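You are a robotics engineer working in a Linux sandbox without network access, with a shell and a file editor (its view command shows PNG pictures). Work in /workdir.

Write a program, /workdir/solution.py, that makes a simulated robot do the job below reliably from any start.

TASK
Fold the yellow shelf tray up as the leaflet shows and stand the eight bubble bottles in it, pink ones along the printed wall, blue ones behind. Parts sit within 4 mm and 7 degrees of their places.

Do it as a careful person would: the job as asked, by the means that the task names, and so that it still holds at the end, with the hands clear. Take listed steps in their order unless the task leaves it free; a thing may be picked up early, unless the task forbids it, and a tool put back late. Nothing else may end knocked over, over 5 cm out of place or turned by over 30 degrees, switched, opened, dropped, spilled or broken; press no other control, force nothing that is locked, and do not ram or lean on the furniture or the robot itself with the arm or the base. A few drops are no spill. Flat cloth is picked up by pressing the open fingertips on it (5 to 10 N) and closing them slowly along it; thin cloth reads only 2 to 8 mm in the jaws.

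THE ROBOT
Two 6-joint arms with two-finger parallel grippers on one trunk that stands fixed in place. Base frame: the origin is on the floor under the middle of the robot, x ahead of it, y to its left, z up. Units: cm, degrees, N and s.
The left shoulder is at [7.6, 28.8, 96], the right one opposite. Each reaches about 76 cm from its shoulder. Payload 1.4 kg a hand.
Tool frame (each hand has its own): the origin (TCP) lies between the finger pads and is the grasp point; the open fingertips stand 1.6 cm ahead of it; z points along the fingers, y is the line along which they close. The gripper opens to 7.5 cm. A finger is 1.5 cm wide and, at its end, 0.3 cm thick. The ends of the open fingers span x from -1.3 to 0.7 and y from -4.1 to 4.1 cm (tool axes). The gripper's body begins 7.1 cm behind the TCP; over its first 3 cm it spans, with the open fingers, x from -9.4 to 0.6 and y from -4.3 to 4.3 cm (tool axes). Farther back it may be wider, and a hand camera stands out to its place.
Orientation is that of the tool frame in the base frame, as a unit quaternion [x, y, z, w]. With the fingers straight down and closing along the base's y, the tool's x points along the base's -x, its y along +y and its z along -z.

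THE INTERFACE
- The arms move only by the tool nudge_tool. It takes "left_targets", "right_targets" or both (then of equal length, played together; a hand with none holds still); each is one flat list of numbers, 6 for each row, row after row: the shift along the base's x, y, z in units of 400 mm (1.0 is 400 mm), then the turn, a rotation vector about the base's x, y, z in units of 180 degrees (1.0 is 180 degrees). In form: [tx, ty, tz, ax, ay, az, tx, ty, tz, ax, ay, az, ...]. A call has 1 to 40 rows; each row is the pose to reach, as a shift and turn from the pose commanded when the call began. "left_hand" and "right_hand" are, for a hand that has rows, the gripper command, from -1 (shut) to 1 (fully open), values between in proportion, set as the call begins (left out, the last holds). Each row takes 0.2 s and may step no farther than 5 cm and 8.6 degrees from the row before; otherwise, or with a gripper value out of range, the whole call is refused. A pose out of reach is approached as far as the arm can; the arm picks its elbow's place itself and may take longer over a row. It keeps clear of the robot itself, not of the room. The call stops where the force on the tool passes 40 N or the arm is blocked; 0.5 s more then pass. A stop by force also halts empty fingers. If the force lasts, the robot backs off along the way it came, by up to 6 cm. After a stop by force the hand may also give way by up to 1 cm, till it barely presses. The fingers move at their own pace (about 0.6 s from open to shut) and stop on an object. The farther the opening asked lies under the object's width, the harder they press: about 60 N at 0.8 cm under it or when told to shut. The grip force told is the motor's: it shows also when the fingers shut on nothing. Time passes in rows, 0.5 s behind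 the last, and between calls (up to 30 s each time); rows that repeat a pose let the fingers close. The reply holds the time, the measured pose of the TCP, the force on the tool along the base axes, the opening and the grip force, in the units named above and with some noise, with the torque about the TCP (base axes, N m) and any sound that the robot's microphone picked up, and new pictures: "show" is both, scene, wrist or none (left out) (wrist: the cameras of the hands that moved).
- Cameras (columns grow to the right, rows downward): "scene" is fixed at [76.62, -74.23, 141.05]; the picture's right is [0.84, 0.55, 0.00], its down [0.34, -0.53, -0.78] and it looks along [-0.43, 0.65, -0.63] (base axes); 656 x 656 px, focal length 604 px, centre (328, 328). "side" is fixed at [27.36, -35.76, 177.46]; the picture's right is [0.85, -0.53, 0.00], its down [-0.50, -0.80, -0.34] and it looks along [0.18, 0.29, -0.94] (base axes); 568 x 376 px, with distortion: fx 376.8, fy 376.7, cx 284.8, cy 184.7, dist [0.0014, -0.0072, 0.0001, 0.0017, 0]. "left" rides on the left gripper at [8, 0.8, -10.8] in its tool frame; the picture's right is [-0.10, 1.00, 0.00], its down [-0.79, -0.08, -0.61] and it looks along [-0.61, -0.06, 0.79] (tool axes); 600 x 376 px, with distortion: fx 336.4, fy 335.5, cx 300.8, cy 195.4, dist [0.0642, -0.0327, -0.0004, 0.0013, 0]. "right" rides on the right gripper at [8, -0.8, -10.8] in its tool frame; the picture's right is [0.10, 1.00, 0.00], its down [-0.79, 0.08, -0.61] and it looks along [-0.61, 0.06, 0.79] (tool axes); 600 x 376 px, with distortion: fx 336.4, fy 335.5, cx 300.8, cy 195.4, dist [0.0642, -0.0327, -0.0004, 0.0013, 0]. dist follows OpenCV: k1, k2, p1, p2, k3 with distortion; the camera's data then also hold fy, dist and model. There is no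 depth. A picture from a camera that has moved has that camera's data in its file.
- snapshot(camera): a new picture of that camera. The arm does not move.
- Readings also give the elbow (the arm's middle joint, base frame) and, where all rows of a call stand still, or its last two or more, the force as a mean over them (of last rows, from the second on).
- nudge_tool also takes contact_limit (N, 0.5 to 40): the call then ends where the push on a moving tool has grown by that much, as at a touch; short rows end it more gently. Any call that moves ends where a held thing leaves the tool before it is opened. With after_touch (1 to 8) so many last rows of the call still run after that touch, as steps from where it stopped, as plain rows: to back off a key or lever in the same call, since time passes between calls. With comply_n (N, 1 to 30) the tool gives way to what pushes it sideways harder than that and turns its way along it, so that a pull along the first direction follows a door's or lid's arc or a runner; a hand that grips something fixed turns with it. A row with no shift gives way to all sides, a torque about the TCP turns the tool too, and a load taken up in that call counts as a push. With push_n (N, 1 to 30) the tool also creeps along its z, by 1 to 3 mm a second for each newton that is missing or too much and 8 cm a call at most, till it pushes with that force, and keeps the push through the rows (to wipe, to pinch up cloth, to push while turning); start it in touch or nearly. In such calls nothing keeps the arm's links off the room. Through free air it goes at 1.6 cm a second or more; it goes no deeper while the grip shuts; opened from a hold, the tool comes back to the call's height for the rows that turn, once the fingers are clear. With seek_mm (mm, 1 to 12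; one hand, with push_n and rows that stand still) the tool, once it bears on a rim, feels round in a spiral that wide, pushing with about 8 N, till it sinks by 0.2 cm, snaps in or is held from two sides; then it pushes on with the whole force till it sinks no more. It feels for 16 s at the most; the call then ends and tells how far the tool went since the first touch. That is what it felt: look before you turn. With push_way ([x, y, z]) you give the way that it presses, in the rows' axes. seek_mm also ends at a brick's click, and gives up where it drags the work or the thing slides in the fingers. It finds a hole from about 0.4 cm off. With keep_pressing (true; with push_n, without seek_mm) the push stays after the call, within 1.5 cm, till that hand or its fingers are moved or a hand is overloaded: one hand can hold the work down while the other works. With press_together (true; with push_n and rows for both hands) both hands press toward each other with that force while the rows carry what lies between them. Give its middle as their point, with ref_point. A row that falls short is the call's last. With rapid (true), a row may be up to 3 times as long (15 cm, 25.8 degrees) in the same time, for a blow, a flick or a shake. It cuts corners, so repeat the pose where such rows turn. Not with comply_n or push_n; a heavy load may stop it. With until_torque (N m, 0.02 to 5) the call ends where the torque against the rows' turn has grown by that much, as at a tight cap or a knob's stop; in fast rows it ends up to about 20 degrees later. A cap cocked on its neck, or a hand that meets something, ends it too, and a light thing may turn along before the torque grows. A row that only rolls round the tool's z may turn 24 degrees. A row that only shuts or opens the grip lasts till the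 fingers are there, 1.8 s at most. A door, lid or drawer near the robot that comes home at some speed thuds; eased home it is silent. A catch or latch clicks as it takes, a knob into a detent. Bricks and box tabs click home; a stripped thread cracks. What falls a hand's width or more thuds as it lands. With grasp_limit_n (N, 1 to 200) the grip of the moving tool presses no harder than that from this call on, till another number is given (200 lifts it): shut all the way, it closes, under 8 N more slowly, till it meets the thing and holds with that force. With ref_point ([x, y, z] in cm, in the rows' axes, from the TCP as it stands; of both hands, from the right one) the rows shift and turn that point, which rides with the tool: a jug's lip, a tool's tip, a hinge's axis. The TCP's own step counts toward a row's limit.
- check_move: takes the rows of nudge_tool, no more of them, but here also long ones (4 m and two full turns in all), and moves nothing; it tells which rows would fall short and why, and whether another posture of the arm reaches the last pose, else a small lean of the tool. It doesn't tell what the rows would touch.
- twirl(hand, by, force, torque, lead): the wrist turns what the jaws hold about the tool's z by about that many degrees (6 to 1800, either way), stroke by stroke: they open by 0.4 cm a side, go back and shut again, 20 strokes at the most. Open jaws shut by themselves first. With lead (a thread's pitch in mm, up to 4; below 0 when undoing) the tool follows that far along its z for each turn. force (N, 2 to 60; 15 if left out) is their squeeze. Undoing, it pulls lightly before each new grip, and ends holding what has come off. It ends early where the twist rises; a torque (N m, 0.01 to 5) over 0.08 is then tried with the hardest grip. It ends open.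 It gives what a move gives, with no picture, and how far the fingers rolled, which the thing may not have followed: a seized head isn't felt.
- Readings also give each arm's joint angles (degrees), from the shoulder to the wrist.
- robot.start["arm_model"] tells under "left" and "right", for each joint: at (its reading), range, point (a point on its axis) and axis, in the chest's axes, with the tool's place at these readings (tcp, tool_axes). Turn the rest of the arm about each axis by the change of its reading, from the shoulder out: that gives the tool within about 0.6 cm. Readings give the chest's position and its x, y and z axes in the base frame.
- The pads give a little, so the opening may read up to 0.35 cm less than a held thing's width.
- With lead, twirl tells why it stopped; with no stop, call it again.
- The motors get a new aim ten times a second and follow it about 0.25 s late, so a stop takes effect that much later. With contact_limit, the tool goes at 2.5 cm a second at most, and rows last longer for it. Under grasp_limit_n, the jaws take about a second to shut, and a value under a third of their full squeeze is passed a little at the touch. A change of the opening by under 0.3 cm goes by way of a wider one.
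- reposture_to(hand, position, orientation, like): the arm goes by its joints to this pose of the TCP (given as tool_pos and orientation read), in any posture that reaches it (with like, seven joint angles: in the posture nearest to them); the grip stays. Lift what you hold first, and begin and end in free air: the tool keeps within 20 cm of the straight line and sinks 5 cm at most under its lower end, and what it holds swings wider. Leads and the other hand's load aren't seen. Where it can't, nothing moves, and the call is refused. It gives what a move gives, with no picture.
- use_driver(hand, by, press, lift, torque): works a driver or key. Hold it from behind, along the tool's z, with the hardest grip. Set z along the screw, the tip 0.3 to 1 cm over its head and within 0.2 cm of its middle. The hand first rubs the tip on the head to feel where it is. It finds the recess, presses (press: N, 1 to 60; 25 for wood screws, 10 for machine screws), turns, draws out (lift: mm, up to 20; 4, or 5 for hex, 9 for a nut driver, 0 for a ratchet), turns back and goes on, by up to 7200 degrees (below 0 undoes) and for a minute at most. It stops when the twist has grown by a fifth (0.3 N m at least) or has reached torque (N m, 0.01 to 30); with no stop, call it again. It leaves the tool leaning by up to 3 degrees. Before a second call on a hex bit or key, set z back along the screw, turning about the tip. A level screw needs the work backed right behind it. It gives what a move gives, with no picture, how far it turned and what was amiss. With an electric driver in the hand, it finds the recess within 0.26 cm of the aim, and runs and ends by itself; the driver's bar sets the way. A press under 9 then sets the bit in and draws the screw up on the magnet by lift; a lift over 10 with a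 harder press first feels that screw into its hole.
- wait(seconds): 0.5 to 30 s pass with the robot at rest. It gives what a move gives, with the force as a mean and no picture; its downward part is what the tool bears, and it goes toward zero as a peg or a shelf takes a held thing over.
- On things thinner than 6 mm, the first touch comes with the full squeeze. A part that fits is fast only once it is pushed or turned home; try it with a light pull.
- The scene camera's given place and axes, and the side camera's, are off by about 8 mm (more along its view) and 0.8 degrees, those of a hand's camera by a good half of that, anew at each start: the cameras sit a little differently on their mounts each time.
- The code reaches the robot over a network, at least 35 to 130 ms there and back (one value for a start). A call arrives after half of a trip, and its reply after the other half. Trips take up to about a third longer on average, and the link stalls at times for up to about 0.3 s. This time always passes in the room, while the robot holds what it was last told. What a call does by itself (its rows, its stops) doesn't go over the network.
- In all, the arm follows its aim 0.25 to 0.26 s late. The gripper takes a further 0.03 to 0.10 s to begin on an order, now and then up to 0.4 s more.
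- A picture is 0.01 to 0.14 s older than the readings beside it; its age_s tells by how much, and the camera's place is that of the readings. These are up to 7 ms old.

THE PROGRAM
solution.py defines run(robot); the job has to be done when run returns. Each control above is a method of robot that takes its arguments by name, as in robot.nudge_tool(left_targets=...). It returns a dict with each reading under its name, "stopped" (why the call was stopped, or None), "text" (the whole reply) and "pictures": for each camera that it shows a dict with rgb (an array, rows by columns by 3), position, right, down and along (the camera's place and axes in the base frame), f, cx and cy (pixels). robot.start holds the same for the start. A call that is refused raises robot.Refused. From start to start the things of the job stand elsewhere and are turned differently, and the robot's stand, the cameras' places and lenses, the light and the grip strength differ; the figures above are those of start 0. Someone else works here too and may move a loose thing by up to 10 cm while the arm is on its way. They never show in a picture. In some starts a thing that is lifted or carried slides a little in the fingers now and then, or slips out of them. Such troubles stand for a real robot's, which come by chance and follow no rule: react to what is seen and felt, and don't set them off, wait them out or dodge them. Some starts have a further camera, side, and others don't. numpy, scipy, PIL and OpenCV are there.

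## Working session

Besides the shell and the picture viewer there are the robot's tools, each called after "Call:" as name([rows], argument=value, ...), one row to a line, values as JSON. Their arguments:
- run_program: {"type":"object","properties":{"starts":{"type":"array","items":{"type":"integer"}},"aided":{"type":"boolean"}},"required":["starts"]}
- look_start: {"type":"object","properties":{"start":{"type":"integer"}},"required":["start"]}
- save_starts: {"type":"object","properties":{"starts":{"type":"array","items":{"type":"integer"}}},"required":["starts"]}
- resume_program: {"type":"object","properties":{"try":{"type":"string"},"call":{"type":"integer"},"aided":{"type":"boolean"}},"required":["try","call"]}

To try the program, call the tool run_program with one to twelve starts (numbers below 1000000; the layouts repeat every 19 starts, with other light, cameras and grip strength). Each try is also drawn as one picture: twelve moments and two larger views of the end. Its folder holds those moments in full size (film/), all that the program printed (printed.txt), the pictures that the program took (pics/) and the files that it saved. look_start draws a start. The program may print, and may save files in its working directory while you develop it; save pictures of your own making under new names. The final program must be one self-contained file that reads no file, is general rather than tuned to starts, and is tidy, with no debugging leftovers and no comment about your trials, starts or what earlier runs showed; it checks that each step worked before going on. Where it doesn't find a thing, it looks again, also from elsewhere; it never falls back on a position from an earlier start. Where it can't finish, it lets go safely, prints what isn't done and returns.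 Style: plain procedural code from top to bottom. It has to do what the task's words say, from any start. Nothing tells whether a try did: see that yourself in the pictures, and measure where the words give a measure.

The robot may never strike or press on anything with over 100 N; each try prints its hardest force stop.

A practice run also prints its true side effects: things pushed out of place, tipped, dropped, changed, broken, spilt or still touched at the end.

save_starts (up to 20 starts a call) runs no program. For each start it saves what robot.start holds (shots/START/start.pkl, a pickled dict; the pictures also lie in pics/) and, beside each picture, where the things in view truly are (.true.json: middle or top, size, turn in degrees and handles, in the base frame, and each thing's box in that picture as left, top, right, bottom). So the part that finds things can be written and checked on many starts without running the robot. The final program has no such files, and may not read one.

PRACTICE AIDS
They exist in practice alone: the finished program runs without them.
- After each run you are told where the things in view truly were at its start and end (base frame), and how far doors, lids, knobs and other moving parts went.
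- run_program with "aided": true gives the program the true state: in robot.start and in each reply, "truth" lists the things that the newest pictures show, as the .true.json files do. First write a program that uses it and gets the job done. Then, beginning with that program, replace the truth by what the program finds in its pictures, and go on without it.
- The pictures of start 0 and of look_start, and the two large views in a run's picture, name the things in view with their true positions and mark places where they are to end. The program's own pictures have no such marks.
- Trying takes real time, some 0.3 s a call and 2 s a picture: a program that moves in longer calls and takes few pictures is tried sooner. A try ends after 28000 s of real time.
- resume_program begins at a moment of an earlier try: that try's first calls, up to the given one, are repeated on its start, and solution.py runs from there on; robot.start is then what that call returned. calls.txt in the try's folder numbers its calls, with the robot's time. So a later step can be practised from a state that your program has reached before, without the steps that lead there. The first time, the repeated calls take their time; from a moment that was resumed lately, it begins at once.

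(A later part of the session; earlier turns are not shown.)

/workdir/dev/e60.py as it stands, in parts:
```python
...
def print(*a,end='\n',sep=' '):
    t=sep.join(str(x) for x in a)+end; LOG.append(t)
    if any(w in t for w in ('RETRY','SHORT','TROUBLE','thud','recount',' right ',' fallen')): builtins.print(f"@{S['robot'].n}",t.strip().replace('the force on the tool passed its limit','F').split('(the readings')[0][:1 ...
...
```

View /workdir/runs/139_start119/film.png

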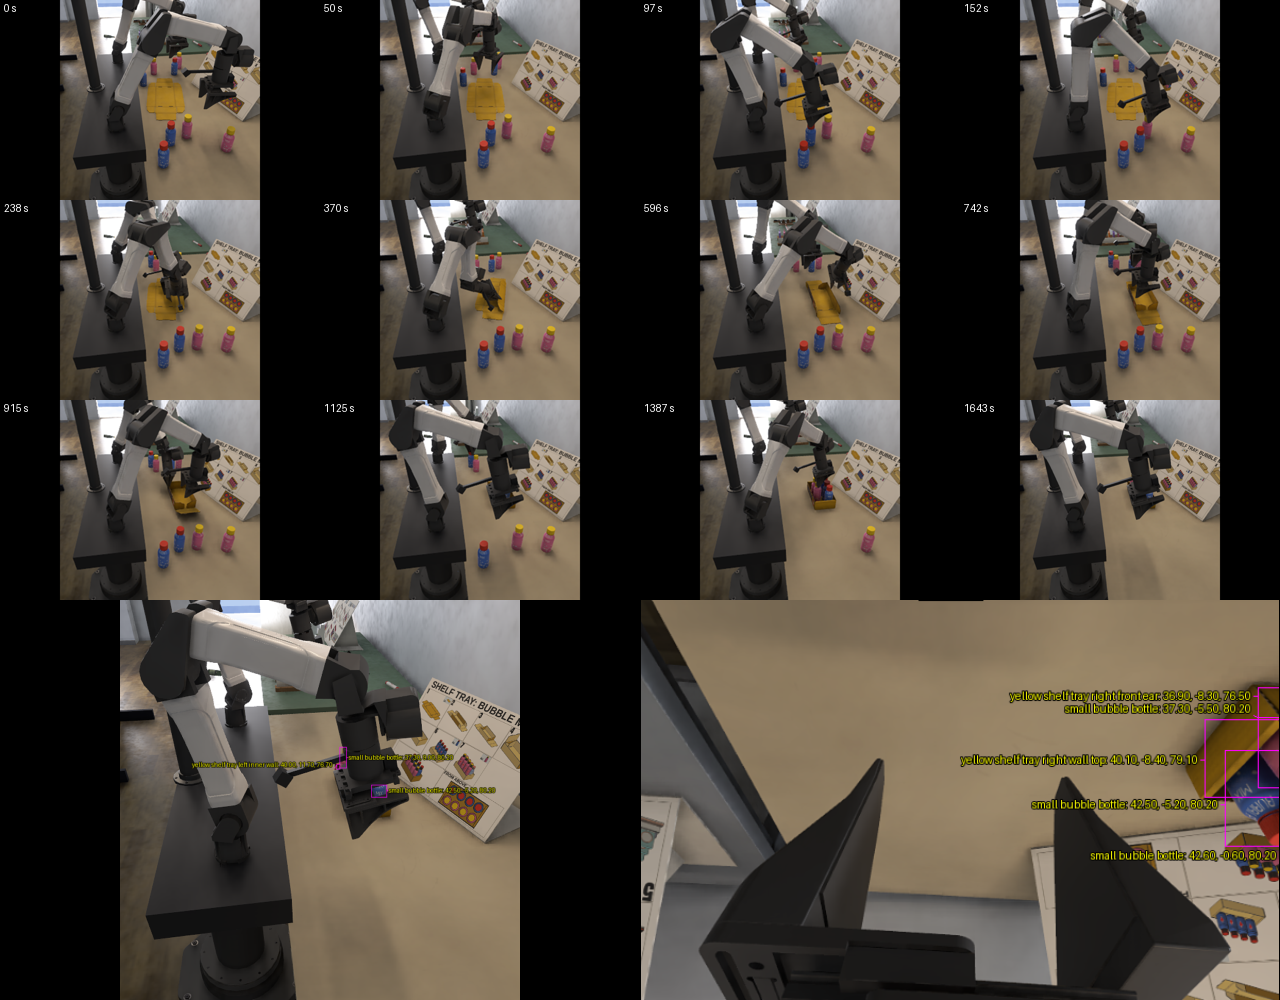

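```bash
cd /workdir && python3 - <<'EOF'
import glob, os
from PIL import Image, ImageDraw
tiles=[]
for s in range(110,120):
    fs=sorted(glob.glob(f'runs/139_start{s}/pics/*.png'), key=lambda f:int(os.path.basename(f).split('_')[0]))
    print(s,len(fs),[os.path.basename(f) for f in fs[-4:]])
    hand=[f for f in fs if 'left' in f or 'right' in f]
    im=Image.open(hand[-1]).convert('RGB').resize((450,282)); ImageDraw.Draw(im).text((4,4),str(s),fill=(255,255,0)); tiles.append(im)
W=Image.new('RGB',(450*3,282*4))
for i,t in enumerate(tiles): W.paste(t,((i%3)*450,(i//3)*282))
W.save('dev/last_110.png')
EOF
grep -nE "trial|start [0-9]|earlier run|debug|TODO|truth|open\(|pickle|imwrite|\.save\(" solution.py | head; grep -n "print(" solution.py; sed -n 1,40p solution.py; tail -120 solution.py
```

```text
110 149 ['1061_left.png', '1063_left.png', '1066_right.png', '1069_right.png']
111 138 ['1027_left.png', '1029_left.png', '1032_right.png', '1034_right.png']
112 126 ['885_left.png', '887_left.png', '890_right.png', '892_right.png']
113 136 ['1002_left.png', '1004_left.png', '1007_right.png', '1009_right.png']
114 133 ['972_left.png', '974_left.png', '978_right.png', '980_right.png']
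115 130 ['979_left.png', '981_left.png', '984_right.png', '986_right.png']
116 134 ['982_left.png', '984_left.png', '987_right.png', '989_right.png']
117 128 ['929_left.png', '931_left.png', '934_right.png', '936_right.png']
118 131 ['968_left.png', '970_left.png', '973_right.png', '975_right.png']
119 140 ['1036_left.png', '1039_left.png', '1042_right.png', '1044_right.png']
2013:        print(f"Gave up because {trouble}. Not done: {', '.join(name for name, _ in steps)}.")
"""Fold a roll-end shelf tray and stand eight bottles in it.

Units are cm, degrees and N. The tray's frame has its origin on the table under the middle
of its floor, x toward the back wall, y toward the left end and z up.
"""
import re
from contextlib import suppress
from itertools import product

import cv2
import numpy as np
from scipy import ndimage
from scipy.optimize import least_squares
from scipy.spatial.transform import Rotation

HANDS = ("left", "right")
SIDE = {"left": 1, "right": -1}
OTHER = {"left": "right", "right": "left"}
JOINTS = [0, 1, 3, 4, 5, 6]
TABLE_Z = 74.0
UP = np.array([0.0, 0.0, 1.0])
DOWN = np.diag([-1.0, 1.0, -1.0])
TIP = np.array([0.6, 0.0, 1.6])
SERVO_GAIN = np.array([400.0, 420, 420, 13, 12, 10])
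FLEX_SHARE = np.array([0.3, 0.3, 0.3, 0.13, 0.13, 0.13])
USUAL_OFFSETS = np.array([0, -0.5, 0.5, 0, 0, 0, 1.3, 0.8, 0.3, 0, 0.1])
OFFSET_SPREAD = np.array([0.5, 0.6, 0.6, 2.5, 2.5, 2.5, 0.3, 0.2, 1.0, 0.4, 0.2])
USUAL_DRIFT = np.array([0.27, 0, 0])

S = {}


class Trouble(Exception):
    """A step that could not be done."""


# ---------------------------------------------------------------- geometry

def unit(v):
    v = np.asarray(v, float)
    middle = apply(frame, BOTTLE_HEIGHT / 2 * UP)
    hand = hand_for(middle)
    for side in (20, -20):
        axes = lean(azimuth(hand, middle), 10, side)
        goal = lifted(hand, pose(middle - 15 * axes[:, 2], axes), 17)
        if allowed(hand, goal):
            travel(hand, goal, level=17, gap=7.5, hold=1)
            views = views + [snap(hand)]
    frame = find_fallen(views, colour)
    if frame is None:
        raise Trouble("a fallen bottle was not where it had been seen")
    return frame


def right_bottle(colour, frame):
    """Take a fallen bottle by its cap and stand it up, or first turn it so that this can be done."""
    hand = hand_for(frame[:3, 3])
    margins = [S["clearance"] - 6, outside_box(GRID, S["place"], 12, 21), 3 - np.abs(reach(hand, GRID) - 33),
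               20 - np.abs(GRID[..., 1] - 25 * SIDE[hand])]
    spots = [best_spot([*margins, spacing(GRID, S["bottles"]) - gap], frame[:3, 3]) for gap in (14, 9)]
    for _, way in sorted((plan for spot in spots for plan in righting_ways(hand, frame, spot)), key=lambda plan: plan[0]):
        over = way[0] @ pose(-7 * UP)
        if all(room(hand, goal) > 2 for goal in (way[-1] @ pose(-5.5 * UP), *way[::-1], over)) and allowed(hand, over, *way):
            break
    else:
        raise Trouble("a fallen bottle is out of reach")
    travel(hand, over, level=21, gap=7.5, hold=1, grasp_limit_n=200)
    view = snap(hand)
    spread = np.array([0.8, 0.8, 0.15, 0.03, 0.03, 0.1])
    seen, agreeing = fit_bottle([view], [hand_camera(view)], colour, frame, spread, (24, 16, 10, 6, 4))
    if agreeing < 10:
        raise Trouble("a fallen bottle was not where it had been seen")
    way[:2] = [seen @ inverse(frame) @ stop for stop in way[:2]]
    grip_cap(hand, way[0], 5.2)
    go(hand, *way[1:-1], pose(UP) @ way[-1], step=1.5, swing=5, hold=1)
    settle(hand, way[-1], 0.15)
    release(hand)


def recount_bottles():
    """Look all over the table for the bottles that are not in their places yet, and stand up those that fell."""
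    for _ in range(6):
        let_go()
        views, S["bottles"] = overview("left") + overview("right"), placed_bottles()
        missing = {colour: 4 - sum(bottle["colour"] == colour for bottle in S["bottles"]) for colour in CAP_COLOUR}
        for colour in CAP_COLOUR:
            found = find_bottles(views, colour, missing[colour], spacing(GRID, placed_bottles()) > 3.5)
            S["bottles"] += found
            missing[colour] -= len(found)
        for colour in CAP_COLOUR:
            frame = find_fallen(views, colour) if missing[colour] else None
            if frame is not None:
                right_bottle(colour, view_fallen(views, colour, frame))
                break
        else:
            return


# ---------------------------------------------------------------- the job

def begin_walls():
    """Make room, and raise the first long wall."""
    if "first wall" in S:
        inspect(S["wall hand"], span(("wall", S["first wall"]), 0, 110), S["first wall"])
    if "first wall" not in S or S["angles"]["wall", S["first wall"]] < 15:
        S["wall hand"], S["first wall"] = plan_walls()
    clear_room()
    raise_wall(S["wall hand"], S["first wall"])


def raise_walls():
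    persist(begin_walls)
    persist(raise_wall, S["wall hand"], -S["first wall"])


def fold_ears():
    for hand in HANDS:
        for sx in (1, -1):
            persist(fold_ear, hand, sx)


def fold_ends():
    for hand in HANDS:
        persist(close_end, hand)


def fill_next():
    if len(S["bottles"]) < len(SLOTS):
        recount_bottles()
    for colour, slot in empty_slots()[:1]:
        fill_slot(colour, slot)
        align_bottles(hand_for(slot), 0.22)


def fill_tray():
    """Fill the places one by one, then look both halves over and make good what has moved meanwhile."""
    persist(plan_slots)
    for _ in range(3):
        for _ in empty_slots():
            persist(fill_next)
        for hand in HANDS:
            persist(tidy_half, hand, 0.25)
        if not empty_slots() and all(np.linalg.norm(bottle["error"]) < 0.35 for bottle in placed_bottles()):
            return
    raise Trouble("not every bottle stands in its place")


def run(robot):
    S.clear()
    S.update(robot=robot, reply=robot.start, clicks=0, rolled={1: False, -1: False}, angles=dict.fromkeys(FOLDS, 0.0))
    load_arms(robot.start)
    steps = [("finding the things", lambda: persist(survey)), ("raising the long walls", raise_walls),
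             ("folding the ears in", fold_ears), ("closing the end walls", fold_ends), ("standing the bottles in", fill_tray)]
    try:
        while steps:
            steps[0][1]()
            steps.pop(0)
    except Trouble as trouble:
        print(f"Gave up because {trouble}. Not done: {', '.join(name for name, _ in steps)}.")
    let_go()
```

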